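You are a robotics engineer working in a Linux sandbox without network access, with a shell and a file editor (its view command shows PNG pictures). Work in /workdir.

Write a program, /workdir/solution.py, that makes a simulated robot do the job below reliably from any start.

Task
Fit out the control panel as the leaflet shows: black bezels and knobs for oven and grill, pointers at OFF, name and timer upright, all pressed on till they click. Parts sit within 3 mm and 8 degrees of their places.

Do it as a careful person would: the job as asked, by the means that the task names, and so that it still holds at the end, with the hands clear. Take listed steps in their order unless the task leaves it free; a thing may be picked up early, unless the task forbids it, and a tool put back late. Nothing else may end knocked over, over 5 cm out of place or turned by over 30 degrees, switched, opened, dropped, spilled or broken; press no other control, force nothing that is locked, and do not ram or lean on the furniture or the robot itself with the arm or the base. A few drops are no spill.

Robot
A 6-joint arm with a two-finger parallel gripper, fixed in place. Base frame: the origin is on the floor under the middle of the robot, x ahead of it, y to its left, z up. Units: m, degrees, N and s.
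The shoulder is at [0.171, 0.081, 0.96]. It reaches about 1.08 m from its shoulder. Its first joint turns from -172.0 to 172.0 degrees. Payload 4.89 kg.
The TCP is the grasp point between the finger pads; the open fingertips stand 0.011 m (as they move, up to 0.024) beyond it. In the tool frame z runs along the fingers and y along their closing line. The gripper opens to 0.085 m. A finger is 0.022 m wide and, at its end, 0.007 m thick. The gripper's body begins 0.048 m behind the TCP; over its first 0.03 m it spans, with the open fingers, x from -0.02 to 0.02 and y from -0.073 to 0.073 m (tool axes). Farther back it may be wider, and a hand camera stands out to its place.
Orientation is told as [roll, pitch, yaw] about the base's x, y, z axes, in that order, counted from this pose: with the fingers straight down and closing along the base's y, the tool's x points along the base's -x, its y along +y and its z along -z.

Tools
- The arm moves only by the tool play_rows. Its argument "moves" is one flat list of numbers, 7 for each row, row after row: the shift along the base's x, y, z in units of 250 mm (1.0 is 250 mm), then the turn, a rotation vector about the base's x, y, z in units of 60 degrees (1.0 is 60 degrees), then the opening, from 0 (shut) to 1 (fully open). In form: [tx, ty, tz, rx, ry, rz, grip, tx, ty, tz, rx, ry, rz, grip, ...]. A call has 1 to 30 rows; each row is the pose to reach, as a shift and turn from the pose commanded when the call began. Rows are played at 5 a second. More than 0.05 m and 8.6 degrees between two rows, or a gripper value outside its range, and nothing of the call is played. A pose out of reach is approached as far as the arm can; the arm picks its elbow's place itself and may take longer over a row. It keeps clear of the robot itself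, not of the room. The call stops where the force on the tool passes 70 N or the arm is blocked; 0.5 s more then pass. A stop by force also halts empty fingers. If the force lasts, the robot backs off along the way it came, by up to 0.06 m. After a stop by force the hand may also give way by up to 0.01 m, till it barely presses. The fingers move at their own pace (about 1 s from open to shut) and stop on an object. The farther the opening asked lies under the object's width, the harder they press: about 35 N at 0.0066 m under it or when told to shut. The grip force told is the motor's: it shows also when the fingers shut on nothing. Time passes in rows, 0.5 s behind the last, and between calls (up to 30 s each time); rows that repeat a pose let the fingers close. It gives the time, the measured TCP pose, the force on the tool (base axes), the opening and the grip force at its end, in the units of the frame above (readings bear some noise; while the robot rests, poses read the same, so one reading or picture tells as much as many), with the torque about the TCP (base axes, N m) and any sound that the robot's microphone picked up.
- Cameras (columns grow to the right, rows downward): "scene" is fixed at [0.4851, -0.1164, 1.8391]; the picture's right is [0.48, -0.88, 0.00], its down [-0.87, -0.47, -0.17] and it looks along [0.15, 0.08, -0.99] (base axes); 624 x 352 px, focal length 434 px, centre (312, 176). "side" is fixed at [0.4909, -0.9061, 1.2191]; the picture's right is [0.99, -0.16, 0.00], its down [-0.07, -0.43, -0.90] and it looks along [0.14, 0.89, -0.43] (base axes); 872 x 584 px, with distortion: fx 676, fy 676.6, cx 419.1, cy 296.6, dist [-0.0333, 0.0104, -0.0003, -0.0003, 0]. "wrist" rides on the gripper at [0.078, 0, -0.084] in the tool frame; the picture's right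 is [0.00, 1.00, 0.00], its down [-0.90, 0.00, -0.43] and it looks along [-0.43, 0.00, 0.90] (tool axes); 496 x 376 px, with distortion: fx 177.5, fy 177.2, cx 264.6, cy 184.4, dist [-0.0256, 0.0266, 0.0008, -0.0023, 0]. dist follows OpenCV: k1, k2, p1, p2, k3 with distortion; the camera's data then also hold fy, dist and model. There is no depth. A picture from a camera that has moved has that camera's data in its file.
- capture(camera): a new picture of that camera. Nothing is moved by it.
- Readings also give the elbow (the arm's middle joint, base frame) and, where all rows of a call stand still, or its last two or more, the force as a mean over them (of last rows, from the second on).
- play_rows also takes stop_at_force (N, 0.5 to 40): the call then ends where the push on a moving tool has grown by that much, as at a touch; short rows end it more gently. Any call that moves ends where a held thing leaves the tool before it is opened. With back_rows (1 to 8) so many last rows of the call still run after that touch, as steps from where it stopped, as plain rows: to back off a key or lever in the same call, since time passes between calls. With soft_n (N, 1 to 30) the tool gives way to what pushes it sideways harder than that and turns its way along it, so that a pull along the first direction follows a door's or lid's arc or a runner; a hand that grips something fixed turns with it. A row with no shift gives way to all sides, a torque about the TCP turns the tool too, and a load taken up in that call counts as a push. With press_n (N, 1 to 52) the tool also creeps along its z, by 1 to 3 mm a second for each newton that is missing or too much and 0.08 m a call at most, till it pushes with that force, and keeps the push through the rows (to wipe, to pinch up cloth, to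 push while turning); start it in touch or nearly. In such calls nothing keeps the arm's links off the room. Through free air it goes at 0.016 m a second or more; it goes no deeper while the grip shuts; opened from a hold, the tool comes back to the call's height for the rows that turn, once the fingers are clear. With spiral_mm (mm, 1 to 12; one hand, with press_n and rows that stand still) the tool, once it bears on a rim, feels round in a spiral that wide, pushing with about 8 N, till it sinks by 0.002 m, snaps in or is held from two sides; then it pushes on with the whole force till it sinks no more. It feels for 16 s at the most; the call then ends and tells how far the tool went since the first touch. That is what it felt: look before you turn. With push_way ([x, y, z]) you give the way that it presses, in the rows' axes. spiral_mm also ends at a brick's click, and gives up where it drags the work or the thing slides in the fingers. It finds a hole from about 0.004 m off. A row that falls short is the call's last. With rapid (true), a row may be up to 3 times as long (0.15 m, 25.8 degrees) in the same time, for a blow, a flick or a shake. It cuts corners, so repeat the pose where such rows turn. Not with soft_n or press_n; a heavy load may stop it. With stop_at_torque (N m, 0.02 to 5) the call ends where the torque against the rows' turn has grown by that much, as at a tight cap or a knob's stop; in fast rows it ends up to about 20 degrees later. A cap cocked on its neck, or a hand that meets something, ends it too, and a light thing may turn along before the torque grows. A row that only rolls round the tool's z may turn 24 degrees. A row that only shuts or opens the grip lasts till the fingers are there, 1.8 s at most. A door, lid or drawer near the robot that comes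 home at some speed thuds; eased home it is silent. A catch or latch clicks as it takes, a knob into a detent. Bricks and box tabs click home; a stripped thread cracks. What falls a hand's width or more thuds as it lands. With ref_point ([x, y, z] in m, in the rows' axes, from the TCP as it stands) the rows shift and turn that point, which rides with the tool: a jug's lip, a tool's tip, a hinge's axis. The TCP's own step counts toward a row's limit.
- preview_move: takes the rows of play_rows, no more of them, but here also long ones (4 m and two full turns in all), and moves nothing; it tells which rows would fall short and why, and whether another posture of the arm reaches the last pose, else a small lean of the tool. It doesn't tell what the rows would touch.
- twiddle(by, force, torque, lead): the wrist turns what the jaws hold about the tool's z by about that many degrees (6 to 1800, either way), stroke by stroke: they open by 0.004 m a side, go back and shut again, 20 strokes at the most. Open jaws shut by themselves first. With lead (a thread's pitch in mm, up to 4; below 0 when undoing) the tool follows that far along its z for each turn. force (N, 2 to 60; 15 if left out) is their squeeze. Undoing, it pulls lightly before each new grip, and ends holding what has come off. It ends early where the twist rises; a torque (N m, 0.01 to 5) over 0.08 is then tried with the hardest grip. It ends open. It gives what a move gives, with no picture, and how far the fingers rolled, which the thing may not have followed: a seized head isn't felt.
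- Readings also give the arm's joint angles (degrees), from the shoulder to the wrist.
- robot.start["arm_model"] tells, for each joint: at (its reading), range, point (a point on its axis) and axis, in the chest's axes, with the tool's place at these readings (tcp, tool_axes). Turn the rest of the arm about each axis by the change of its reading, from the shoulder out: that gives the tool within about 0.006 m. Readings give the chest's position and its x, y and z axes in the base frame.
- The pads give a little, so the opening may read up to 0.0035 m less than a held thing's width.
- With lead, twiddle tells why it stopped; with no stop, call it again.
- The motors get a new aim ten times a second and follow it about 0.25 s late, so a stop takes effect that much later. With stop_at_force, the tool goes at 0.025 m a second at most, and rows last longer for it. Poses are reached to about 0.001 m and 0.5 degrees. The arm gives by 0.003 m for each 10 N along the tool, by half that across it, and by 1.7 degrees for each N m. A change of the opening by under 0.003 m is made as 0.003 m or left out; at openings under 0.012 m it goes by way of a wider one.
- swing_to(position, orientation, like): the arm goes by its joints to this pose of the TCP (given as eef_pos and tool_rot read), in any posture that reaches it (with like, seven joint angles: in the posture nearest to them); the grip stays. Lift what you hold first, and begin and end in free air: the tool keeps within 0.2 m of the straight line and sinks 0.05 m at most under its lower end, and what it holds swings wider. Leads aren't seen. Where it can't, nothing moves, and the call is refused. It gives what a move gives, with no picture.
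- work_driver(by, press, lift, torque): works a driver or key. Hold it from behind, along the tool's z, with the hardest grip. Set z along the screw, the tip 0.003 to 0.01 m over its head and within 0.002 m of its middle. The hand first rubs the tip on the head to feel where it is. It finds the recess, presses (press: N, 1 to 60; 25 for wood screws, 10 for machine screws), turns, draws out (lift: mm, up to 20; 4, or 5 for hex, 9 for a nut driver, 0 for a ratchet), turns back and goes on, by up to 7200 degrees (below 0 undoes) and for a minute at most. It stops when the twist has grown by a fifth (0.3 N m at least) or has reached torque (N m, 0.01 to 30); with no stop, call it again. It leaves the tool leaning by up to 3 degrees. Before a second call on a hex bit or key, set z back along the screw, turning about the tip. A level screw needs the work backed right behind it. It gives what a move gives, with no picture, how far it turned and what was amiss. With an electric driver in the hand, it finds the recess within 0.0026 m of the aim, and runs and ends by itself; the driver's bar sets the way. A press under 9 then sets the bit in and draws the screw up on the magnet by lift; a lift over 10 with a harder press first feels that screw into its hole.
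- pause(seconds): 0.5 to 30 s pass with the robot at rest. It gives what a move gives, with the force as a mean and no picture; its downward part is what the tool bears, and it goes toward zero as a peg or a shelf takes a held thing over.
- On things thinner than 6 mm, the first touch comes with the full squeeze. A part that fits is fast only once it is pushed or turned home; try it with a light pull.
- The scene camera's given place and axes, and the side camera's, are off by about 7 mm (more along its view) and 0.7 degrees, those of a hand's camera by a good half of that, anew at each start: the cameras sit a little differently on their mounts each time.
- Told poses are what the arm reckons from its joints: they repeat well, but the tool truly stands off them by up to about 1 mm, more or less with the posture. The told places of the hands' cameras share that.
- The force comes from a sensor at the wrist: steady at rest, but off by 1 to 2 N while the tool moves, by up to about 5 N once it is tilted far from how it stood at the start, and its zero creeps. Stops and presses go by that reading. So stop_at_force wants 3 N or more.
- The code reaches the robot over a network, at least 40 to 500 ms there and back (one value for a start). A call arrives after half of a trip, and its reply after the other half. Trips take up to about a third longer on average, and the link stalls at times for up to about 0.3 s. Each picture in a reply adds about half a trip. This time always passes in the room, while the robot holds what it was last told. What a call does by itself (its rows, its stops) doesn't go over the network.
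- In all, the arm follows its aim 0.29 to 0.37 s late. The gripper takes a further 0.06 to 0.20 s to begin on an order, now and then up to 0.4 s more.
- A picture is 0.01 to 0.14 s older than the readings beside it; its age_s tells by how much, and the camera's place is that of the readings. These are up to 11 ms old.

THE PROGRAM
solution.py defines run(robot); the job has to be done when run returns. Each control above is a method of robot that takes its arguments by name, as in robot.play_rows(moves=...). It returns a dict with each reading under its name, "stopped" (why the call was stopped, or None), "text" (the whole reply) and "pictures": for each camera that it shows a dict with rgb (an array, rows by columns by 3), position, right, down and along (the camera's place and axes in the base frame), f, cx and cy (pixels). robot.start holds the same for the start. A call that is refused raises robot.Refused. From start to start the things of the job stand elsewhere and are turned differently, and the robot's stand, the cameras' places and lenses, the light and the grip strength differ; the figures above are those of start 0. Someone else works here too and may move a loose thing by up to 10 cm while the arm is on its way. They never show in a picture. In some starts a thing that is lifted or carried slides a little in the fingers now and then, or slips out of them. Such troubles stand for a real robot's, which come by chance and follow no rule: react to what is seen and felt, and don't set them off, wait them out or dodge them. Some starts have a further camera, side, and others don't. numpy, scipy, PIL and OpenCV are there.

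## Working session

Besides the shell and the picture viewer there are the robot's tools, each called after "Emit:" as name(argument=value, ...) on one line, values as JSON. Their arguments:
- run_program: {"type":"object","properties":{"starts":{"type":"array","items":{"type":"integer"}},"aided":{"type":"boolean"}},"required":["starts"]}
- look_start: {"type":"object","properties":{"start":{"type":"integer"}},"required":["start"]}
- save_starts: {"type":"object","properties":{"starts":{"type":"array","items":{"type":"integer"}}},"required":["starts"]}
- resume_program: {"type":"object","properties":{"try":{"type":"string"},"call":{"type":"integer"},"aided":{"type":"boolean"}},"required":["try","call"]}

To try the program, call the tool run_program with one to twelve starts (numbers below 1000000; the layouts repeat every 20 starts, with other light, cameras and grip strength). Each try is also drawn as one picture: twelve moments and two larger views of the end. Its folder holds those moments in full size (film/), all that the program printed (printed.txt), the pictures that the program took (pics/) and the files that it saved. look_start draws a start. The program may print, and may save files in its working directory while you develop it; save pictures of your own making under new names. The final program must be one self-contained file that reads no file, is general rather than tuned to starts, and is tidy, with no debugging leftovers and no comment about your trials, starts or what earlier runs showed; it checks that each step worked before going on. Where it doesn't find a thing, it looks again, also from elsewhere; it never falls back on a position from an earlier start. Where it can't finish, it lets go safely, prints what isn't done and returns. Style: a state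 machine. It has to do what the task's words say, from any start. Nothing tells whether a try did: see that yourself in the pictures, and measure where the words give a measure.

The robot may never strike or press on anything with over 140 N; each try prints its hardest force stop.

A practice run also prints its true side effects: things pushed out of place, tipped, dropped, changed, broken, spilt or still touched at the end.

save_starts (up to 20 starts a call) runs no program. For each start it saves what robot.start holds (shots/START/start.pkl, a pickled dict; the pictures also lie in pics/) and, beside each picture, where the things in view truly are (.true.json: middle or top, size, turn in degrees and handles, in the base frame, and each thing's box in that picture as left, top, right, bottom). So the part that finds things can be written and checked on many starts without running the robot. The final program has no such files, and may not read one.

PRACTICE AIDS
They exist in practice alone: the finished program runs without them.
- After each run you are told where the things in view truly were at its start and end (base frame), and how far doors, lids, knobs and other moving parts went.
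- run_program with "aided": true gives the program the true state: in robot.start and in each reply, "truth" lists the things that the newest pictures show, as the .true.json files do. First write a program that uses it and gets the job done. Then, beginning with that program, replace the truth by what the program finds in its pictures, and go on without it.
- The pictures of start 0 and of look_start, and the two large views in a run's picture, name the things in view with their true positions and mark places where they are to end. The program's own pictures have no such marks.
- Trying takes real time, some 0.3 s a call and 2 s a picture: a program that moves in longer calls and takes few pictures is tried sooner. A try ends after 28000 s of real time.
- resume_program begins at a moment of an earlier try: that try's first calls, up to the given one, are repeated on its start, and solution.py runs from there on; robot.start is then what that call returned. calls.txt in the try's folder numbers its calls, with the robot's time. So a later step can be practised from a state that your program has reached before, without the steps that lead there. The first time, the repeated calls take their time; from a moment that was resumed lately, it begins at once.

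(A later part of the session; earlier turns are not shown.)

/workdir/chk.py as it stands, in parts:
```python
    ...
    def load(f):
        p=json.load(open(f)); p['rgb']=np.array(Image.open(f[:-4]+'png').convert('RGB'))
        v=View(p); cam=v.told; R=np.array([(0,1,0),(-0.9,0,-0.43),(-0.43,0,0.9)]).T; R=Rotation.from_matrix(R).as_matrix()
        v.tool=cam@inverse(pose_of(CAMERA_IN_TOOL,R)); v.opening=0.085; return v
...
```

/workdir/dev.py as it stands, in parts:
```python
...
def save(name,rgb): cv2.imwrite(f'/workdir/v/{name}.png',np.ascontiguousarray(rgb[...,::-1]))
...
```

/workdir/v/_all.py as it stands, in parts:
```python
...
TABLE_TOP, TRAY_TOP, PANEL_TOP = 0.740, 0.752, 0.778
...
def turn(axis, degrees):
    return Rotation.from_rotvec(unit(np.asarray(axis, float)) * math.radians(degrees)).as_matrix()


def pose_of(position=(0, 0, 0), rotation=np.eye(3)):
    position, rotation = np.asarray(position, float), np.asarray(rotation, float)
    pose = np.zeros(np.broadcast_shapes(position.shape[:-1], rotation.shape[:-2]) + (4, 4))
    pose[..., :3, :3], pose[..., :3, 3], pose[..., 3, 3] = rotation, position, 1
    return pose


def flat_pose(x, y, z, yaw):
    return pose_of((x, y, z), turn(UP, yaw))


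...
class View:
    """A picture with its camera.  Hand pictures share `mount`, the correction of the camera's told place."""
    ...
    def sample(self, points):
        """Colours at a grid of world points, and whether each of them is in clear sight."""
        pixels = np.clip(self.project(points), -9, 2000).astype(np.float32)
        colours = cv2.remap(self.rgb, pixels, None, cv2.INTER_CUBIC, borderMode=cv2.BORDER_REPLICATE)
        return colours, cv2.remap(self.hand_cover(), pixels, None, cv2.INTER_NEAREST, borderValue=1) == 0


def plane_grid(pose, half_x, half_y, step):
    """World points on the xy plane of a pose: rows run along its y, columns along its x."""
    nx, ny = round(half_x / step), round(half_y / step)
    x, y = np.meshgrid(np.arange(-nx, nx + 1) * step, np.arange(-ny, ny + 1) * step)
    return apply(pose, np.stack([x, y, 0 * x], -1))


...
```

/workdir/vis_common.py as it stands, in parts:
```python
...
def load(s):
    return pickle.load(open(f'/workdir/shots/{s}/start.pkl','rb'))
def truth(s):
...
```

```bash
cd /workdir; cat src/20_view.py src/30_panel.py src/40_shapes.py src/42_parts.py
```

```text
# ---------------------------------------------------------------- pictures

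class View:
    """A picture with its camera.  Hand pictures share `mount`, the correction of the camera's told place."""

    def __init__(self, picture, tool=None, opening=0.0, mount=None):
        self.rgb = np.ascontiguousarray(picture["rgb"], np.uint8)
        axes = np.array([picture["right"], picture["down"], picture["along"]], float).T
        self.told = pose_of(picture["position"], Rotation.from_matrix(axes).as_matrix())
        self.focal = np.array([picture["f"], picture.get("fy", picture["f"])], float)
        self.centre = np.array([picture["cx"], picture["cy"]], float) - 0.5
        self.dist = np.array(picture.get("dist", np.zeros(5)), float)
        self.tool, self.opening, self.mount = tool, opening, mount
        self.cover = None

    @property
    def camera(self):
        return self.told if self.mount is None else self.told @ self.mount

    def project(self, points, camera=None):
        """Pixels of world points; points far outside the field of view land off the picture."""
        local = apply(inverse(self.camera if camera is None else camera), points)
        depth = np.maximum(local[..., 2], 1e-6)
        x, y = np.clip(local[..., 0] / depth, -3, 3), np.clip(local[..., 1] / depth, -3, 3)
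        k1, k2, p1, p2, k3 = self.dist
        r2 = x * x + y * y
        radial = 1 + r2 * (k1 + r2 * (k2 + r2 * k3))
        bent = np.stack([x * radial + 2 * p1 * x * y + p2 * (r2 + 2 * x * x),
                         y * radial + p1 * (r2 + 2 * y * y) + 2 * p2 * x * y], -1)
        return bent * self.focal + self.centre

    def hand_cover(self):
        """Mask of the pixels in which the hand shows."""
        if self.cover is None:
            self.cover = np.zeros(self.rgb.shape[:2], np.uint8)
            for solid in hand_solids(self.opening) if self.tool is not None else []:
                points = apply(self.tool, ((solid[:, None] + solid[None]) / 2).reshape(-1, 3))
                corners = np.round(np.clip(self.project(points), -2000, 2000)).astype(np.int32)
                cv2.fillConvexPoly(self.cover, cv2.convexHull(corners), 1)
            self.cover = cv2.dilate(self.cover, np.ones((7, 7), np.uint8))
            self.cover[:2], self.cover[-2:], self.cover[:, :2], self.cover[:, -2:] = 1, 1, 1, 1
        return self.cover

    def sample(self, points):
        """Colours at a grid of world points, and whether each of them is in clear sight."""
        pixels = np.clip(self.project(points), -9, 2000).astype(np.float32)
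        colours = cv2.remap(self.rgb, pixels, None, cv2.INTER_CUBIC, borderMode=cv2.BORDER_REPLICATE)
        return colours, cv2.remap(self.hand_cover(), pixels, None, cv2.INTER_NEAREST, borderValue=1) == 0


def plane_grid(pose, half_x, half_y, step):
    """World points on the xy plane of a pose: rows run along its y, columns along its x."""
    nx, ny = round(half_x / step), round(half_y / step)
    x, y = np.meshgrid(np.arange(-nx, nx + 1) * step, np.arange(-ny, ny + 1) * step)
    return apply(pose, np.stack([x, y, 0 * x], -1))


def find_rectangle(evidence, grid, size, yaws, band):
    """Pose and score of the rectangle that has the most evidence just inside its border and the least outside."""
    step = float(np.linalg.norm(grid[0, 1] - grid[0, 0]))
    reach = size[0] / 2 + band + 0.02
    best = (-np.inf, None)
    for yaw in yaws:
        local = np.abs(plane_grid(flat_pose(0, 0, 0, -yaw), reach, reach, step))
        outside = np.maximum(local[..., 0] - size[0] / 2, local[..., 1] - size[1] / 2)
        kernel = -np.sin(math.pi * np.clip(outside / band, -1, 1))
        score = cv2.filter2D(evidence, -1, np.float32(kernel / np.abs(kernel).sum()))
        spot = np.unravel_index(score.argmax(), score.shape)
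        if score[spot] > best[0]:
            best = (score[spot], flat_pose(*grid[spot], yaw))
    return best[1], best[0]


def colour_evidence(views, grid, test):
    """Mean vote of the views, from -1 to 1, that a grid point has a colour."""
    total, count = np.zeros(grid.shape[:2], np.float32), np.zeros(grid.shape[:2], np.float32)
    for view in views:
        colours, seen = view.sample(grid)
        colours = colours.astype(np.float32)
        seen &= colours.sum(-1) > 90
        total += np.clip(test(*np.moveaxis(colours / (colours.sum(-1, keepdims=True) + 1), -1, 0)), -1, 1) * seen
        count += seen
    return total / np.maximum(count, 1)


# ---------------------------------------------------------------- the panel and the camera's calibration

PANEL_SIZE = (0.598, 0.140)
SPINDLES = np.array([-260, -190, -120, -50, 20, 190, 260]) * MM
SPINDLE_ROW = -21.8 * MM
BUTTON_HOLE, TIMER_POCKET = (105, -39.4), (105, 25.6)  # mm
PRINT_HEIGHT, PRINT_SEARCHES = 0.3 * MM, (0.03, 0.008, 0.004)
# The white print as (x, y, half width, half height) in the panel's frame: ticks, OFFs, names.
PRINT = np.array([(x, 10.0, 1.2, 3.0) for x in SPINDLES / MM] +
                 [(x - 0.9, 19.6, 11.0, 4.0) for x in SPINDLES / MM] +
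                 [(-120.0, -58.0, 19.5, 3.5), (103.7, -58.0, 16.0, 3.5), (190.4, -58.0, 14.0, 3.5),
                  (258.4, -58.0, 14.0, 3.5)]) * MM
LONG_PRINT = np.array([(x, -58.0, 27.0, 3.5) for x in (-260, -190, -50, 20)]) * MM


def find_panel(views):
    """Rough pose of the blue panel, or None."""
    grid = plane_grid(flat_pose(0.8, 0, PANEL_TOP, 0), 0.5, 0.7, 0.005)
    blue = colour_evidence(views, grid, lambda r, g, b: np.minimum(b - g + 0.045, b - r + 0.11) / 0.03)
    pose, score = find_rectangle(blue, grid, PANEL_SIZE, range(-115, -64), 0.04)
    return pose if score > 0.4 else None


def read_print(view, panel, search):
    """Where the pieces of print show in a view: (index into PRINT, pixel) for those in clear sight."""
    step, half_x, half_y = 0.5 * MM, 0.33, 0.10
    plane = panel @ pose_of((0, 0, PRINT_HEIGHT))
    grid = plane_grid(plane, half_x, half_y, step)
    colours, seen = view.sample(grid)
    rays = grid - view.camera[:3, 3]
    seen &= np.linalg.norm(rays, axis=-1) ** 2 < 0.42 * -rays[..., 2]
    red = np.ascontiguousarray(colours[..., 0])
    ground = cv2.medianBlur(red, 41).astype(np.float32)
    white = (red - ground) / (ground + 8) * seen

    def window(x, y, half_width, half_height):
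        return (slice(max(0, round((y - half_height + half_y) / step)), round((y + half_height + half_y) / step) + 1),
                slice(max(0, round((x - half_width + half_x) / step)), round((x + half_width + half_x) / step) + 1))

    layout = np.zeros_like(white)
    for piece in np.vstack([PRINT, LONG_PRINT]):
        layout[window(*piece)] = 1
    layout -= cv2.blur(layout, (21, 21))
    n = round(search / step)
    match = cv2.matchTemplate(np.clip(white, 0, 0.6), layout[n:-n, n:-n], cv2.TM_CCORR)
    shift = (np.array(np.unravel_index(match.argmax(), match.shape))[::-1] - n) * step
    found = []
    for index, (x, y, half_width, half_height) in enumerate(PRINT):
        spot = expected = np.array([x, y]) + shift
        for _ in range(4):
            rows, columns = window(*spot, half_width + 3.5 * MM, half_height + 1.7 * MM)
            patch = white[rows, columns]
            if not seen[rows, columns].all() or patch.max() < 0.15 or patch.min() < -0.45:
                break
            weights = np.clip(patch - 0.15 * patch.max(), 0, None)
            moments = cv2.moments(weights)
            spot = np.array([columns.start + moments["m10"] / moments["m00"],
                             rows.start + moments["m01"] / moments["m00"]]) * step - (half_x, half_y)
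        else:
            clean_border = np.concatenate([weights[:, 0], weights[:, -1]]).mean() < 0.05 * weights.max()
            if clean_border and np.linalg.norm(spot - expected) < min(search, 5 * MM):
                found.append((index, view.project(apply(plane, [*spot, 0]))))
    return found


def fit_panel(views, panel, searches, mount=None):
    """Refine the panel's pose on its print, and with it `mount` (in place) if that is given.

    Returns the pose and the number of sightings that agree with it."""
    marks = np.column_stack([PRINT[:, :2], np.full(len(PRINT), PRINT_HEIGHT)])
    agreeing = 0
    for search in searches:
        sightings = [(view, read_print(view, panel, search)) for view in views]
        sightings = [(view, [i for i, _ in found], np.array([p for _, p in found]))
                     for view, found in sightings if len(found) >= 2]
        if not sightings:
            return panel, 0

        def unpack(x):
            change = np.eye(4) if mount is None else pose_of(x[3:6], Rotation.from_rotvec(x[6:]).as_matrix())
            return panel @ flat_pose(x[0], x[1], 0, math.degrees(x[2])), change

        def misfit(x):
            pose, change = unpack(x)
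            errors = [(view.project(apply(pose, marks[indices]), view.camera @ change) - pixels).ravel()
                      for view, indices, pixels in sightings]
            return np.concatenate(errors + [x * 10])

        fit = least_squares(misfit, np.zeros(3 if mount is None else 9), loss="cauchy", f_scale=search / 0.012,
                            x_scale=MM)
        panel, change = unpack(fit.x)
        if mount is not None:
            mount[:] = mount @ change
        agreeing = int((np.linalg.norm(fit.fun[:-len(fit.x)].reshape(-1, 2), axis=1) < 1.0).sum())
    return panel, agreeing



# ---------------------------------------------------------------- shapes

BRASS, BLACK, WHITE, RED, ORANGE, WOOD, FELT, ENAMEL, KNOWN = range(9)


def lathed(*profile, x=0.0, y=0.0, sides=24):
    """Corner points of a turned piece, from (radius, height) pairs in mm."""
    angles = (np.arange(sides) + 0.5) * 2 * math.pi / sides
    return np.array([(x + r * math.cos(a), y + r * math.sin(a), z) for r, z in profile for a in angles]) * MM


def block(length, width, bottom, top, x=0.0, y=0.0, bevel=0.0):
    """Corner points of a box given in mm."""
    levels = sorted({(bottom, bevel), (bottom + bevel, 0), (top - bevel, 0), (top, bevel)})
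    return np.array([(x + a * (length / 2 - inset), y + b * (width / 2 - inset), z)
                     for a in (-1, 1) for b in (-1, 1) for z, inset in levels]) * MM


class Solid:
    """A convex piece of one material."""

    def __init__(self, points, material=KNOWN):
        hull = ConvexHull(points)
        self.points, self.material = points, material
        self.planes = np.unique(hull.equations.round(7), axis=0).astype(np.float32)
        self.edges = []
        for face, neighbours in enumerate(hull.neighbors):
            for corner, other in enumerate(neighbours):
                normals = hull.equations[[face, other], :3]
                if face < other and normals[0] @ normals[1] < 0.9999:
                    self.edges.append((*points[np.delete(hull.simplices[face], corner)], *normals))

    def span(self, origins, rays):
        """How far along each ray it enters and leaves the piece."""
        outside = np.float32(origins) @ self.planes[:, :3].T + self.planes[:, 3]
        rate = np.float32(rays) @ self.planes[:, :3].T
        reach = -outside / np.where(np.abs(rate) < 1e-9, 1e-9, rate)
        return np.where(rate <= -1e-9, reach, -np.inf).max(-1), np.where(rate > -1e-9, reach, np.inf).min(-1)


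def sphere_points(count):
    height = 1 - (2 * np.arange(count) + 1) / count
    around, radius = np.arange(count) * math.pi * (3 - math.sqrt(5)), np.sqrt(1 - height ** 2)
    return np.column_stack([radius * np.cos(around), radius * np.sin(around), height])


def frame_along(direction):
    """A rotation whose z axis is this direction."""
    z = unit(direction)
    x = unit(np.cross(z, (0, 1, 0) if abs(z[1]) < 0.8 else (1, 0, 0)))
    return np.column_stack([x, np.cross(z, x), z])


def evenly(weights, count):
    """Indices that sample a list evenly by its weights."""
    return np.searchsorted(np.cumsum(weights), (np.arange(count) + 0.5) / count * weights.sum())


class Shape:
    """Convex pieces less an optional hole, with the edges and faces that show from each direction."""

    DIRECTIONS = sphere_points(400)
    EDGE_SAMPLES, FACE_SAMPLES = 128, 96
    hole, loose = None, False

    def __init__(self, *solids):
        self.solids = list(solids)

    @cached_property
    def corners(self):
        return np.vstack([solid.points for solid in self.solids])

    @cached_property
    def middle(self):
        return (self.corners.min(0) + self.corners.max(0)) / 2

    @cached_property
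    def radius(self):
        return float(np.linalg.norm(self.corners - self.middle, axis=1).max())

    def cast(self, origins, rays, solids=None):
        """Distance along each ray to the shape (inf for a miss) and the material met."""
        distance, material = np.full(rays.shape[:-1], np.inf, np.float32), np.full(rays.shape[:-1], KNOWN, np.uint8)
        into, out_of = self.hole.span(origins, rays) if self.hole else (np.inf, -np.inf)
        for solid in solids or self.solids:
            enter, leave = solid.span(origins, rays)
            enter = np.maximum(enter, 0)
            enter = np.where((into <= enter) & (enter < out_of), out_of, enter)
            nearer = (enter < leave) & (enter < distance)
            distance[nearer], material[nearer] = enter[nearer], solid.material
        return distance, material

    @cached_property
    def edge_points(self):
        """Points along all edges: place, tangent, the normals of the two faces, and the length they stand for."""
        samples = []
        for solid in self.solids + ([self.hole] if self.hole else []):
            for start, end, first, second in solid.edges:
                length = np.linalg.norm(end - start)
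                count = math.ceil(length / (0.06 * self.radius))
                samples += [(start + (end - start) * (i + 0.5) / count, (end - start) / length, first, second,
                             length / count) for i in range(count)]
        return [np.array(column) for column in zip(*samples)]

    def aspect(self, direction):
        """Samples of the edges and the faces that show from a direction, with their length and area."""
        standoff = 0.12 + 2 * self.radius
        eye = self.middle + standoff * direction
        points, tangents, first, second, lengths = self.edge_points
        rays = unit(eye - points)
        crease = (first * second).sum(1) < 0.8
        outline = (first * rays).sum(1) * (second * rays).sum(1) < 0
        weights = lengths * np.linalg.norm(np.cross(tangents, rays), axis=1) * (crease | outline)
        some = weights > 0
        weights[some] *= np.isinf(self.cast(points[some] + 0.4 * MM * rays[some], rays[some])[0])
        picks = evenly(weights, self.EDGE_SAMPLES)
        facing = pose_of(eye, frame_along(-direction))
        local = apply(inverse(facing), self.corners)
        low, high = (local[:, :2] / local[:, 2:]).min(0), (local[:, :2] / local[:, 2:]).max(0)
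        spread = np.column_stack([(np.arange(377) + 0.5) / 377, np.arange(377) * 233 / 377 % 1])
        rays = np.column_stack([low + spread * (high - low), np.ones(377)]) @ facing[:3, :3].T
        distance, material = self.cast(eye, rays)
        hits = np.flatnonzero(np.isfinite(distance))
        area = np.prod(high - low) * standoff ** 2 * len(hits) / 377
        hits = hits[np.argsort(material[hits], kind="stable")][evenly(np.ones(len(hits)), self.FACE_SAMPLES)]
        return (points[picks], tangents[picks], weights.sum(),
                eye + rays[hits] * distance[hits, None], material[hits], area)

    @cached_property
    def aspects(self):
        return [np.array(column, np.float32) for column in zip(*map(self.aspect, self.DIRECTIONS))]

    def seen_from(self, poses, eyes):
        """Index into `aspects` for each pose and eye."""
        return ((apply(inverse(poses), eyes) - self.middle) @ self.DIRECTIONS.T).argmax(-1)


# ---------------------------------------------------------------- the parts
# A part's frame is that of the panel once it is fitted: z out of the panel, y toward OFF and the top of its print.

X, Y, Z = np.eye(3)
FACE_UP, FACE_DOWN, ON_STEM = (0, 0, 1), (0, 0, -1), (0, 1, 0.7)
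ON_SIDES, ON_ENDS = [(0, 1, 0), (0, -1, 0)], [(1, 0, 0), (-1, 0, 0)]
LEANING = [(0, 0.6, 1), (0.6, 0, 1), (0, -0.6, 1), (-0.6, 0, 1)]


def half_turns(height):
    """The moves that leave a box as it was whose centre is at this height (mm)."""
    centre = UP * height * MM
    rotations = [np.eye(3)] + [turn(axis, 180) for axis in np.eye(3)]
    return [pose_of(centre - rotation @ centre, rotation) for rotation in rotations]


@dataclass(eq=False)
class Pinch:
    """A way to hold a part: the axis along which the jaws close, the width between them, and two corners
    of the patch, midway between the jaws, on which they may bear (all in mm)."""

    axis: np.ndarray
    width: float
    low: tuple
    high: tuple
    handicap: float = 0.0
    rough: bool = False  # the part may swivel in it, so it only serves to move the part into the open


def round_pinches(cap_width, cap_top, stem_width, top):
    """Pinches for a cap on a stem: across the cap, across the stem, and askew or end to end as it lies."""
    askew = [Pinch(turn(Y, angle) @ X, cap_width + 3, (0, -2, 5), (0, 2, 5), 3, True) for angle in (-50, -25, 25, 50)]
    return [Pinch(X, cap_width, (0, 0, 0), (0, 0, cap_top)), Pinch(X, stem_width, (0, 0, -8), (0, 0, -1), 0.5),
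            Pinch(Z, top + 10, (-2, -2, top / 2 - 5), (2, 2, top / 2 - 5), 2, True), *askew]


@dataclass(eq=False)
class Kind(Shape):
    """One kind of part.  Ways of lying are given as the direction in its frame that points up."""

    name: str
    solids: list
    pinches: list
    rests: list                     # the ways in which it lies still on level ground
    other_ups: list                 # further ways of lying that are looked for
    twins: list = None              # moves that leave its body as it was; None for any turn about its z
    hole: Solid = None
    lettering: tuple = ()           # lines on its face: text, left, right, bottom, top (mm), 1 if light, -1 if dark
    press_openings: tuple = (0, 0)  # of the fingers that press it home, with the jaws along x and along y
    clicks: bool = True
    face_cue: str = "shape"         # what tells its face from its back: "shape", "lettering", "chamfer" or "click"
    loose = True

    def both_ways(self, pose):
        """A pose and the one with face and back exchanged, the one that faces upward last."""
        return sorted((pose @ move for move in half_turns(self.middle[2] / MM)[:2]), key=lambda way: way[2, 2])

    def resting(self, rotation):
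        """Poses with this rotation and the middle over the origin, on the plane z = 0 or with the stem sunk in it."""
        x, y, _ = -rotation @ self.middle
        standing = -(self.corners @ rotation[2]).min()
        sunk = rotation[2, 2] > 0.999 and standing > MM
        return [pose_of((x, y, z), rotation) for z in ([standing, 0] if sunk else [standing])]

    @cached_property
    def lying(self):
        """Rough poses for all ways of lying."""
        ups = []
        for up in unit(np.array(self.rests + self.other_ups, float)):
            if all(twin[:3, :3] @ up @ other < 0.98 for other in ups for twin in self.twins or [np.eye(4)]):
                ups.append(up)
        return np.array([pose for up in ups for yaw in range(0, 1 if not self.twins and abs(up[2]) == 1 else 360, 24)
                         for pose in self.resting(turn(UP, yaw) @ frame_along(up).T)])


def lamp_kind(name, colour):
    return Kind(name, [Solid(lathed((8, 0), (8, 4)), BRASS),
                       Solid(lathed((7, 4), (7, 10), (5.2, 11.5), (2, 12.5)), colour),
                       Solid(lathed((2.8, -10), (4, -8), (4, 0)), BLACK)],
                round_pinches(15.5, 10, 8, 12.5), rests=[ON_SIDES[0], (0, 1, -0.17)],
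                other_ups=[FACE_UP, FACE_DOWN, ON_STEM])


def bezel_kind(name, colour):
    return Kind(name, [Solid(lathed((27, 0), (27, 7), (25, 9), sides=36), colour)],
                [Pinch(X, 54, (0, 0, 0), (0, 0, 7))], rests=[FACE_UP], other_ups=[(0, 0.4, 1), ON_SIDES[0]],
                hole=Solid(lathed((11, -0.05), (11, 9.05))), press_openings=(30, 30), clicks=False,
                face_cue="chamfer")


def knob_kind(name, colour, stripe):
    bar = [(side * (x - inset), y - math.copysign(inset, y), z) for z, inset in ((14, 0), (28, 0.7))
           for x, y in ((6.5, -17), (6.5, 9), (2.6, 21.2)) for side in (-1, 1)]
    toppled = [(0, -0.7), (1, -0.3), (-1, -0.3)]
    return Kind(name, [Solid(lathed((19.5, 0), (19.5, 3.5)), colour),
                       Solid(lathed((18, 3.5), (18, 12), (16.5, 14)), colour), Solid(np.array(bar) * MM, colour),
                       Solid(block(3, 19, 27.9, 28.1, y=9.5), stripe)],
                [Pinch(X, 13, (0, -15, 15), (0, 9, 28)),
                 *[Pinch(turn(Z, angle) @ X, 38, (0, 0, 0), (0, 0, 12), 1.5) for angle in (0, -28, 28, -55, 55)]],
                rests=[FACE_UP], twins=[np.eye(4)],
                other_ups=[*LEANING, *ON_SIDES, FACE_DOWN, *[(x, y, z) for x in (-1, 1) for y, z in toppled]])


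BUTTON = Kind("button", [Solid(lathed((11, 0), (11, 4)), BRASS),
                         Solid(lathed((10, 4), (10, 10.5), (7, 13), (3, 14)), WHITE),
                         Solid(lathed((4, -10), (5, -8), (5, 0)), BLACK)],
              round_pinches(21.5, 10.5, 10, 14), rests=[ON_SIDES[0], FACE_UP, FACE_DOWN], other_ups=[ON_STEM])
TIMER = Kind("timer", [Solid(block(56, 30, 0, 22, bevel=1.3), BLACK)],
             [Pinch(Y, 30, (-28, 0, 0), (28, 0, 22)), Pinch(X, 56, (0, -15, 0), (0, 15, 22), 0.2),
              Pinch(Z, 22, (-28, -15, 11), (28, 15, 11), 0.2)],
             rests=[FACE_UP, FACE_DOWN, *ON_SIDES, *ON_ENDS], other_ups=LEANING, twins=half_turns(11),
             lettering=(("12:00", -19, 19, -3, 8.5, 1), ("TIMER", -9.5, 9.5, -10.5, -5.5, 1)), clicks=False,
             face_cue="lettering")
NAME = Kind("name plate", [Solid(block(80, 20, 0, 8, bevel=0.7), BRASS),
                           *[Solid(lathed((2.5, -10), (2.5, 0), x=x, sides=12), BRASS) for x in (-30, 30)]],
            [Pinch(Y, 20, (-40, 0, 0), (40, 0, 8)), Pinch(X, 80, (0, -10, 0), (0, 10, 8)),
             Pinch(Z, 8, (-25, -10, 4), (25, 10, 4), 0.5)],
            rests=[FACE_UP, FACE_DOWN, *ON_SIDES], other_ups=LEANING, twins=half_turns(4),
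            lettering=(("ELDERVANE", -32.5, 32, -3.2, 4.2, -1),), face_cue="lettering")
FRAME = Kind("timer frame", [Solid(block(69, 43, 0, 11), BRASS)],
             [Pinch(Y, 43, (-34, 0, 0), (34, 0, 11)), Pinch(X, 69, (0, -21, 0), (0, 21, 11), 0.1)],
             rests=[FACE_UP, FACE_DOWN, *ON_SIDES], other_ups=LEANING[:1], twins=half_turns(5.5),
             hole=Solid(block(57, 31, -0.05, 11.05)), press_openings=(57, 31), face_cue="click")
RED_LAMP, ORANGE_LAMP = lamp_kind("red lamp", RED), lamp_kind("orange lamp", ORANGE)
BLACK_BEZEL, BRASS_BEZEL = bezel_kind("black bezel", BLACK), bezel_kind("brass bezel", BRASS)
BLACK_KNOB, BRASS_KNOB = knob_kind("black knob", BLACK, WHITE), knob_kind("brass knob", BRASS, BLACK)
KINDS = [BUTTON, TIMER, RED_LAMP, ORANGE_LAMP, NAME, BLACK_BEZEL, BRASS_BEZEL, FRAME, BLACK_KNOB, BRASS_KNOB]
```

```bash
cd /workdir; export OMP_NUM_THREADS=1 OPENBLAS_NUM_THREADS=1; cat > t41.py <<'EOF'
from dev import *
import pickle
ims=[]
for s in range(20):
    st=pickle.load(open(f'shots/{s}/start.pkl','rb'))
    tr=json.load(open(glob.glob(f'shots/{s}/pics/*scene*.true.json')[0]))
    th=tr['things'] if isinstance(tr,dict) else tr
    p=[t for t in th if 'panel' in t['name']][0]
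    panel=flat_pose(*p['centre'][:2],PANEL_TOP,p['yaw'])
    v=View(st['pictures']['scene'])
    a=math.degrees(math.atan2(300,140))
    plane=panel@pose_of((0,0.146,0.112),turn(X,a))
    g=plane_grid(plane,0.36,0.19,0.002)
    c,_=v.sample(g); c=np.ascontiguousarray(c[::-1]); c=np.clip(c*(220/np.percentile(c,95)),0,255).astype(np.uint8)
    cv2.putText(c,str(s),(3,14),0,0.5,(255,0,0),1); ims.append(c)
save('a',np.vstack([np.hstack(ims[i:i+4]) for i in range(0,20,4)]))
EOF
python3 t41.py
```

```text
(no output)
```

View /workdir/v/a.png

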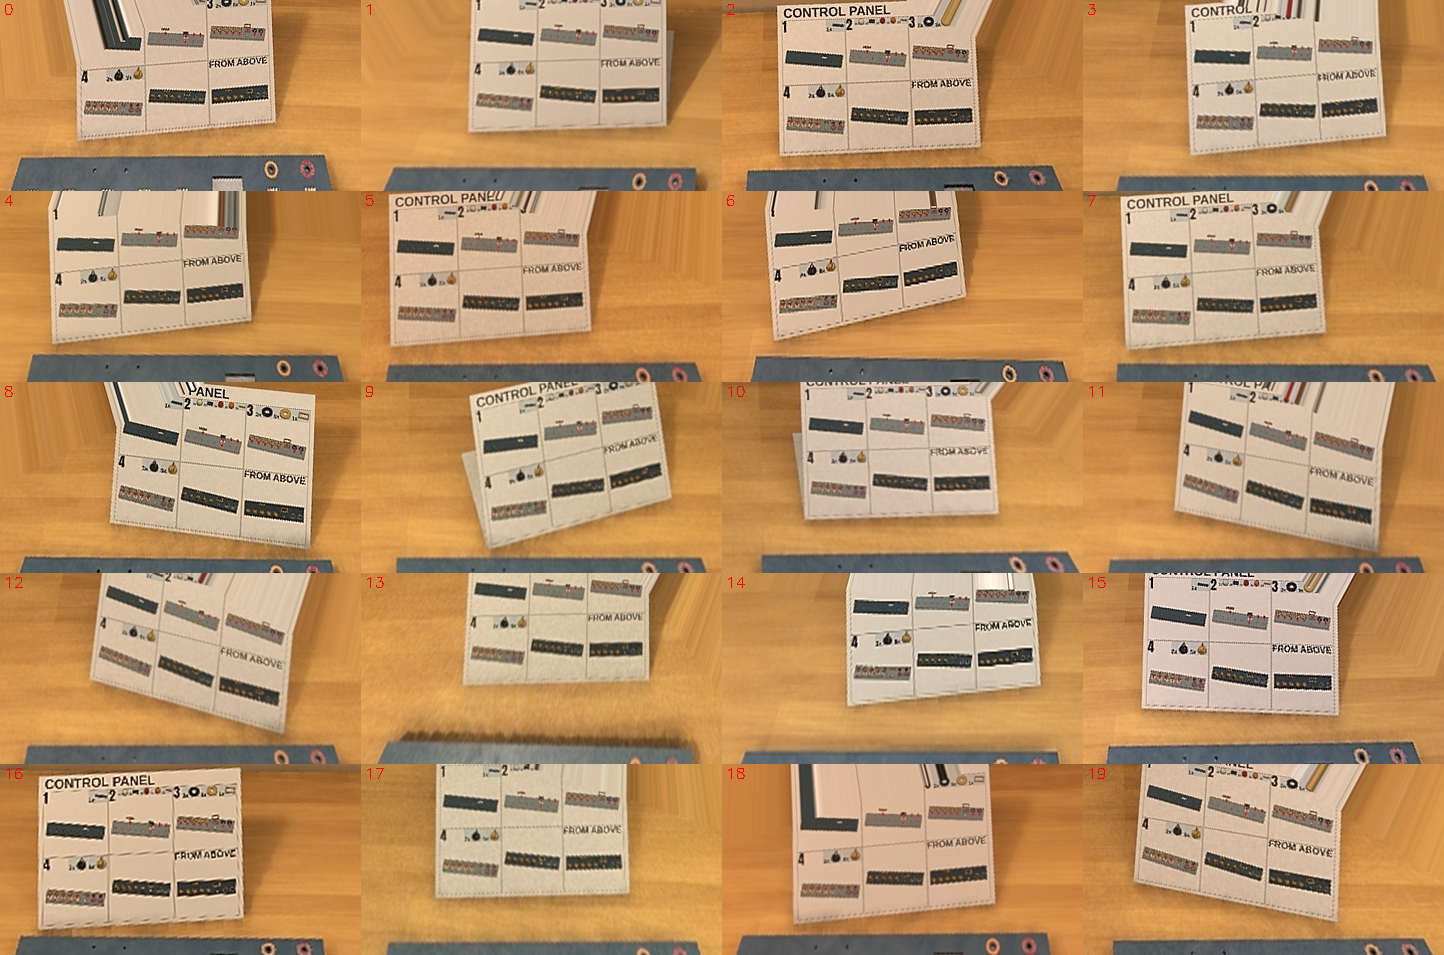

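```bash
cd /workdir; cat src/45_fixtures.py src/47_colours.py src/50_closeup.py
```

```text
# ---------------------------------------------------------------- fixtures

TRAY_SIZE, FELT_SIZE = (0.416, 0.156), (0.410, 0.150)
RACK_ROW, RACK_HEIGHT = 39 * MM, 12 * MM


def tray_shape(rack_x, rack_length, rack_width, holes):
    return Shape(Solid(block(*np.divide(TRAY_SIZE, MM), -12, -0.2), WOOD),
                 Solid(block(*np.divide(FELT_SIZE, MM), -0.2, 0), FELT),
                 Solid(block(rack_length, rack_width, 0, RACK_HEIGHT / MM, rack_x, RACK_ROW / MM), WOOD),
                 *[Solid(lathed((r, 11), (r, 12.1), x=x, y=RACK_ROW / MM, sides=8), BLACK) for x, r in holes])


TABLE = Shape(Solid(block(800, 1600, -20, 0, x=400), WOOD))
LEFT_TRAY = tray_shape(84, 208, 24, [(0, 6.5), (84, 5.5), (168, 5.5)])
RIGHT_TRAY = tray_shape(168, 74, 17, [(138, 4), (198, 4)])
PANEL = Shape(Solid(block(*np.divide(PANEL_SIZE, MM), -8, 0), ENAMEL), Solid(block(586, 128, -38, -8), WOOD),
              *[Solid(lathed((r, 0), (r, top), x=x, y=SPINDLE_ROW / MM, sides=12))
                for x in SPINDLES / MM for r, top in ((10.5, 5), (4.2, 22))],
              *[Solid(lathed((r, -1), (r, top), x=x, y=y, sides=12), colour) for x, y, r, top, colour in (
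                  (190, 50, 13, 0.1, ORANGE), (260, 50, 13, 0.1, RED), (190, 50, 7, 0.2, BLACK),
                  (260, 50, 7, 0.2, BLACK), (*BUTTON_HOLE, 6.5, 0.1, WHITE), (-150, 50, 4, 0.1, BLACK),
                  (-90, 50, 4, 0.1, BLACK))],
              Solid(block(60, 34, -1, 0.1, *TIMER_POCKET)),
              *[Solid(block(2 * a + 2, 2 * b + 2, -1, 0.1, x, y))
                for x, y, a, b in np.vstack([PRINT, LONG_PRINT]) / MM])
# The room behind the panel in which the leaflet leans.
LEAFLET = Shape(Solid(np.array([(x, y, z) for x in (-330, 330) for y, z in ((76, -38), (216, 262), (400, -38))]) * MM))


def render(things, eye, rays):
    """Distance along each ray of a grid to the nearest of some (shape, pose), and the material met."""
    distance, material = np.full(rays.shape[:2], 99, np.float32), np.full(rays.shape[:2], KNOWN, np.uint8)
    basis = np.linalg.inv(np.column_stack([rays[0, 1] - rays[0, 0], rays[1, 0] - rays[0, 0], rays[0, 0]]))
    for shape, pose in things:
        for solid in shape.solids:
            corners = (apply(pose, solid.points) - eye) @ basis.T
            pixels = corners[:, :2] / np.maximum(corners[:, 2:], 1e-3)
            low, high = np.clip([pixels.min(0), pixels.max(0) + 2], 0, distance.shape[::-1]).astype(int)
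            if corners[:, 2].max() > 0 and (low < high).all():
                window = np.s_[low[1]:high[1], low[0]:high[0]]
                reach, met = shape.cast(apply(inverse(pose), eye), rays[window] @ pose[:3, :3], [solid])
                nearer = reach < distance[window]
                distance[window][nearer] = reach[nearer]
                material[window][nearer] = KNOWN if shape.loose else met[nearer]
    return distance, material


def greenness(r, g, b):
    return np.minimum(g - r + 0.03, g - b - 0.01) / 0.03


def felt_colour(views, trays):
    """The colour in which the felt shows, which tells the brightness and cast of the hand's camera."""
    samples = [view.sample(plane_grid(pose, 0.2, 0.07, 0.005)) for view in views for _, pose in trays]
    colours = np.vstack([colours[seen] for colours, seen in samples]).astype(np.float32)
    return np.median(colours[greenness(*colours.T / (colours.sum(1) + 1)) > 0.5], axis=0)


def find_trays(views, panel):
    """The two trays as (shape, pose), or as many of them as show."""
    trays = []
    for shape, side in ((LEFT_TRAY, -1), (RIGHT_TRAY, 1)):
        grid = plane_grid(flat_pose(*apply(panel, (side * 0.25, -0.22, 0))[:2], TRAY_TOP, 0), 0.24, 0.36, 4 * MM)
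        yaws = yaw_of(panel) + np.arange(-30, 31, 1.5)
        pose, score = find_rectangle(colour_evidence(views, grid, greenness), grid, FELT_SIZE, yaws, 0.025)
        if score > 0.35:
            grid = plane_grid(pose_of(pose[:3, 3]), 0.2, 0.24, MM)
            yaws = yaw_of(pose) + np.arange(-1.5, 1.6, 0.25)
            pose, _ = find_rectangle(colour_evidence(views, grid, greenness), grid, FELT_SIZE, yaws, 7 * MM)
            trays.append((shape, pose))
    return trays


# ---------------------------------------------------------------- colours

# Each material as Gaussians (share, mean, spread) over the tones() of its colours.
SWATCHES = [
    (BRASS, 0.03, (0.45, -0.79, -0.72), (0.154, 0.213, 0.21)),
    (BRASS, 0.14, (0.39, -0.40, -0.54), (0.175, 0.171, 0.19)),
    (BRASS, 0.20, (0.49, -0.24, -0.29), (0.116, 0.181, 0.21)),
    (BRASS, 0.25, (0.42, -0.12, -0.01), (0.054, 0.077, 0.21)),
    (BRASS, 0.26, (0.33, -0.09, 0.43), (0.054, 0.066, 0.21)),
    (BRASS, 0.12, (0.16, 0.06, 0.72), (0.058, 0.145, 0.18)),
    (BLACK, 0.09, (0.16, 0.01, -1.42), (0.179, 0.103, 0.31)),
    (BLACK, 0.26, (0.29, 0.19, -0.96), (0.111, 0.092, 0.50)),
    (BLACK, 0.40, (0.21, 0.31, -0.58), (0.045, 0.047, 0.38)),
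    (BLACK, 0.25, (0.41, -0.06, -0.55), (0.072, 0.179, 0.33)),
    (WHITE, 0.09, (0.32, 0.22, -0.09), (0.076, 0.058, 0.22)),
    (WHITE, 0.91, (0.18, 0.27, 0.64), (0.042, 0.040, 0.18)),
    (RED, 0.35, (1.70, 1.43, -1.17), (0.116, 0.149, 0.24)),
    (RED, 0.39, (1.40, 1.06, -1.05), (0.156, 0.259, 0.33)),
    (RED, 0.26, (0.93, 0.91, -0.35), (0.177, 0.240, 0.33)),
    (ORANGE, 0.10, (0.79, -0.83, -0.46), (0.056, 0.252, 0.19)),
    (ORANGE, 0.47, (0.70, -0.77, -0.02), (0.050, 0.426, 0.22)),
    (ORANGE, 0.43, (0.59, -0.19, 0.22), (0.070, 0.260, 0.15)),
    (WOOD, 0.02, (0.67, -0.30, -0.94), (0.062, 0.156, 0.20)),
    (WOOD, 0.03, (0.51, -0.02, -0.61), (0.069, 0.113, 0.22)),
    (WOOD, 0.34, (0.45, 0.16, -0.02), (0.040, 0.054, 0.21)),
    (WOOD, 0.61, (0.42, 0.10, 0.25), (0.042, 0.055, 0.15)),
    (FELT, 0.07, (0.04, 0.02, -0.43), (0.045, 0.047, 0.25)),
    (FELT, 0.93, (0.00, 0.00, -0.03), (0.031, 0.035, 0.16)),
    (ENAMEL, 0.10, (0.15, 0.25, -0.65), (0.061, 0.041, 0.20)),
    (ENAMEL, 0.55, (0.03, 0.27, -0.17), (0.045, 0.036, 0.17)),
    (ENAMEL, 0.35, (0.09, 0.30, 0.03), (0.050, 0.036, 0.27)),
]
GLARE = (0.13, 0.15, 0.8)
TONE_LOW, TONE_STEP, TONE_CELLS = np.array([-0.4, -2.0, -2.4]), np.array([0.025, 0.03, 0.1]), (88, 128, 38)


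def tones(colours, felt):
    """Redness, pallor and lightness of colours, relative to the colour of the trays' felt."""
    red, green, blue = np.moveaxis(np.log((colours + 8) / np.float32(felt + 8)), -1, 0)
    return np.stack([red - green, red + blue - 2 * green, green], -1)


@cache
def likelihoods():
    """How likely each cell of tones is for each material."""
    cells = TONE_LOW + TONE_STEP * (np.indices(TONE_CELLS).reshape(3, -1).T + 0.5)
    table = np.zeros((len(cells), KNOWN), np.float32)
    for material, share, mean, spread in SWATCHES:
        table[:, material] += share * np.exp(-0.5 * (((cells - mean) / spread) ** 2).sum(1)) / np.prod(spread) / 15.75
    return table


def part_evidence(colours, ground, felt):
    """From -1 to 1 for each material of the parts: whether the pixels show it rather than the ground expected."""
    tone = tones(colours, felt)
    glaring_wood = (ground == WOOD) & (colours[..., 0] > 250) & (colours[..., 2] < 180) & (tone[..., 2] < 0.62)
    tone[colours.min(-1) > 235] = GLARE
    cell = np.clip((tone - TONE_LOW) / TONE_STEP, 0, np.subtract(TONE_CELLS, 1)).astype(np.int32)
    likely = likelihoods()[np.ravel_multi_index(np.moveaxis(cell, -1, 0), TONE_CELLS)]
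    usual = np.take_along_axis(likely, np.minimum(ground, ENAMEL)[..., None], -1)
    usual += 0.1 * likely[..., WOOD:].sum(-1, keepdims=True)
    odds = np.log((likely[..., :WOOD] + 0.02) / (usual + 0.1 * likely[..., :WOOD].max(-1, keepdims=True) + 0.02))
    return np.clip(odds / 2, -1, 1) * ((ground != KNOWN) & ~glaring_wood)[..., None]


# ---------------------------------------------------------------- fitting a shape to several pictures

def best_views(views, centre, fixtures, count=6):
    """The views that see a spot past the fixtures, from near by and from different sides."""
    if not views:
        return []
    patch = plane_grid(pose_of(centre + 5 * MM * UP), 0.015, 0.015, 0.0075)
    rays = np.array([view.camera[:3, 3] for view in views])[:, None] - patch.reshape(-1, 3)
    clear = np.array([view.sample(patch)[1].ravel() for view in views])
    for shape, pose in fixtures:
        for solid in shape.solids[:2]:
            clear &= np.isinf(shape.cast(apply(inverse(pose), patch.reshape(-1, 3)), rays @ pose[:3, :3], [solid])[0])
    directions, chosen = unit(rays.mean(1)), []
    quality = clear.mean(1) ** 2 * np.maximum(directions[:, 2] - 0.3, 0) / (rays.mean(1) ** 2).sum(1)
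    floor = 0.12 * quality.max()
    while len(chosen) < count and quality.max() > floor:
        best = quality.argmax()
        chosen.append(views[best])
        quality *= np.minimum(np.linalg.norm(directions - directions[best], axis=1) / 0.4, 1)
    return chosen


class Closeup:
    """Square pinhole pictures of one spot, cut from several views, and what known things hide in them."""

    def __init__(self, views, centre, radius, things, felt, scale=0.8 * MM):
        self.scale, self.felt = scale, felt
        self.eyes = np.array([view.camera[:3, 3] for view in views])
        self.axes = np.array([frame_along(centre - eye).T for eye in self.eyes])
        layers, matrices = [], []
        for view, eye, facing in zip(views, self.eyes, np.swapaxes(self.axes, 1, 2)):
            grid = plane_grid(pose_of(centre, facing), radius, radius, scale)
            self.size, distance = len(grid), np.linalg.norm(centre - eye)
            lens = np.array([[distance / scale, 0, self.size // 2], [0, distance / scale, self.size // 2], [0, 0, 1]])
            matrices.append(lens @ inverse(pose_of(eye, facing))[:3])
            colours, seen = view.sample(grid)
            depth, material = render(things, eye, grid - eye)
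            seen[[0, -1]] = seen[:, [0, -1]] = False
            layers.append((colours.astype(np.float32), depth * distance * seen, material))
        self.matrices = np.array(matrices)
        self.colours, self.depth, self.ground = (np.concatenate(layer) for layer in zip(*layers))
        self.shades, self.first_rows = np.sqrt(self.colours), np.arange(len(views)) * self.size

    def locate(self, matrices, points):
        """Pixels in the stacked pictures of points given per view, their flat indices, and which are in sight."""
        image = points @ np.swapaxes(matrices[..., :3], -1, -2) + matrices[..., None, :, 3]
        pixels = np.clip(image[..., :2] / image[..., 2:], 0, self.size - 1)
        pixels[..., 1] += self.first_rows[:, None]
        index = (pixels[..., 1] + 0.5).astype(np.int32) * self.size + (pixels[..., 0] + 0.5).astype(np.int32)
        return pixels, index, image[..., 2] < self.depth.take(index) + 3 * MM

    @cached_property
    def evidence(self):
        return cv2.GaussianBlur(part_evidence(self.colours, self.ground, self.felt), (0, 0), 0.7)

    @cached_property
    def grain(self):
        """Direction (as a doubled angle) and clearness of the edges that no known thing accounts for."""
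        dx, dy = (cv2.Sobel(self.shades, -1, *order, scale=1 / 8) for order in ((1, 0), (0, 1)))
        grain = np.stack([(dy * dy - dx * dx).sum(-1), -2 * (dx * dy).sum(-1)], -1)
        grain /= (dx * dx + dy * dy).sum(-1, keepdims=True) + 0.25
        known = cv2.morphologyEx(self.ground, cv2.MORPH_GRADIENT, np.ones((3, 3), np.uint8)) > 0
        grain[known] *= 0.3
        return cv2.GaussianBlur(grain, (0, 0), 0.8)

    def match(self, kind, poses, stride=1):
        """For each pose: how well the colours and the edges agree (-1 to 1), and their sum in square metres."""
        aspect = kind.seen_from(poses, self.eyes)
        matrices = self.matrices @ poses[:, None]
        edges, tangents, faces, materials = (kind.aspects[i][aspect, stride // 2::stride] for i in (0, 1, 3, 4))
        lengths, areas = kind.aspects[2][aspect], kind.aspects[5][aspect]
        _, index, faces_seen = self.locate(matrices, faces)
        colour = (self.evidence.take(index * WOOD + materials.astype(np.int32)) * faces_seen).mean(-1)
        _, index, edges_seen = self.locate(matrices, edges)
        x, y = np.moveaxis(tangents @ np.swapaxes(self.axes[:, :2] @ poses[:, None, :3, :3], -1, -2), -1, 0)
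        grain = self.grain.reshape(-1, 2)[index]
        parallel = (grain[..., 0] * (x * x - y * y) + grain[..., 1] * 2 * x * y) / (x * x + y * y + 0.02)
        edge = (parallel * edges_seen).mean(-1)
        return (colour.sum(-1) / np.maximum(faces_seen.mean(-1).sum(-1), 0.2),
                edge.sum(-1) / np.maximum(edges_seen.mean(-1).sum(-1), 0.2),
                (colour * areas + 2.5 * MM * (edge - 0.1 * edges_seen.mean(-1)) * lengths).mean(-1))

    def scan(self, kind, places):
        """For each way of lying, the pose at the place where its colours fit best, and how well they do."""
        centre = places.mean(0)
        poses = shifted(kind.lying, centre)
        aspect = kind.seen_from(poses, self.eyes)
        faces, materials, areas = kind.aspects[3][aspect, ::2], kind.aspects[4][aspect, ::2], kind.aspects[5][aspect]
        index = self.locate(self.matrices @ poses[:, None], faces)[1] * WOOD + materials.astype(np.int32)
        moves = self.locate(self.matrices, np.vstack([centre, places]))[1] * WOOD
        scores = np.array([(self.evidence.take(index + move[:, None], mode="clip").mean(-1) * areas).mean(-1)
                           for move in (moves[:, 1:] - moves[:, :1]).T])
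        return shifted(kind.lying, places[scores.argmax(0)]), scores.max(0)

    def climb(self, kind, poses, rounds=5):
        """Improve each of some rough poses by a random search."""
        random = np.random.default_rng(0)
        for spread in 0.72 ** np.arange(rounds):
            steps = random.normal(size=(len(poses), 56, 6)) * spread * np.repeat([3.5 * MM, 0.25], 3)
            steps[:, 0] = 0
            trials = np.concatenate([nudged(pose, kind.middle, some) for pose, some in zip(poses, steps)])
            best = np.argsort(-self.match(kind, trials, 3)[2].reshape(len(poses), -1))[:, :5]
            poses = [nudged(pose, kind.middle, np.average(some[picks], 0, (5, 3, 2, 1, 1)))
                     for pose, some, picks in zip(poses, steps, best)]
        return poses

    def find_edges(self, shape, pose, reach):
        """For each edge sample: pixels from it to the likeliest edge in the picture, a weight, and the
        pixels it moves per shift and turn of the shape."""
        aspect = shape.seen_from(pose, self.eyes)
        points, tangents, lengths = (column[aspect] for column in shape.aspects[:3])
        points, tangents = points @ pose[:3, :3].T + pose[:3, 3], tangents @ pose[:3, :3].T
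        pixels, _, in_sight = self.locate(self.matrices, points)
        moved = np.stack([self.locate(self.matrices, points + step)[0] - pixels for step in np.eye(3) / 1e4], -1) * 1e4
        along = unit((moved @ tangents[..., None])[..., 0])
        normal = np.stack([along[..., 1], -along[..., 0]], -1)
        per_shift = (normal[..., None, :] @ moved)[..., 0, :]
        steps = np.arange(-2 * reach - 2, 2 * reach + 2.1, 0.5)
        across = (pixels[..., None, :] + steps[:, None] * normal[..., None, :]).reshape(-1, len(steps), 2)
        profile = cv2.remap(self.shades, across.astype(np.float32), None, cv2.INTER_LINEAR)
        slope = np.linalg.norm(profile[:, 2:] - profile[:, :-2], axis=-1)
        before, peak, after = slope[:, :-2], slope[:, 1:-1], slope[:, 2:]
        offsets = steps[2:-2] + 0.25 * (after - before) / np.maximum(2 * peak - before - after, 1e-6)
        merit = (peak >= before) * (peak > after) * peak / (peak + 0.6) * np.exp(-0.5 * (offsets / reach) ** 2)
        best = merit.argmax(1)[:, None]
        offsets, peak, merit = (np.take_along_axis(a, best, 1).reshape(in_sight.shape) for a in (offsets, peak, merit))
        weights = merit * peak / (peak + 0.6) * in_sight * lengths[:, None] / (self.scale * shape.EDGE_SAMPLES)
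        per_turn = np.cross(points - apply(pose, shape.middle), per_shift)
        return offsets.ravel(), weights.ravel(), np.concatenate([per_shift, per_turn], -1).reshape(-1, 6)

    def align(self, shape, pose, reaches=(3, 2, 2, 1.5, 1.5, 1, 1, 1), freedom=np.eye(6)):
        """Move a shape till its edges lie on those in the pictures, along the rows of `freedom` (shift, turn)."""
        damping = np.diag([1.0] * 3 + [shape.radius ** 2] * 3) * 0.3 / self.scale ** 2
        for reach in reaches:
            offsets, weights, rates = self.find_edges(shape, pose, reach)
            rates = rates @ freedom.T
            step = np.zeros(len(freedom))
            for spread in (2 * reach, reach, reach / 2):
                robust = rates.T * (weights / (1 + ((offsets - rates @ step) / spread) ** 2))
                step = np.linalg.solve(robust @ rates + freedom @ damping @ freedom.T, robust @ offsets)
            pose = nudged(pose, shape.middle, step @ freedom)
        return pose


def nudged(pose, pivot, steps):
    """A pose shifted and turned about its point `pivot` by one or many six-vectors in the base frame."""
    rotation = Rotation.from_rotvec(steps[..., 3:]).as_matrix() @ pose[:3, :3]
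    return pose_of(apply(pose, pivot) + steps[..., :3] - rotation @ pivot, rotation)
```

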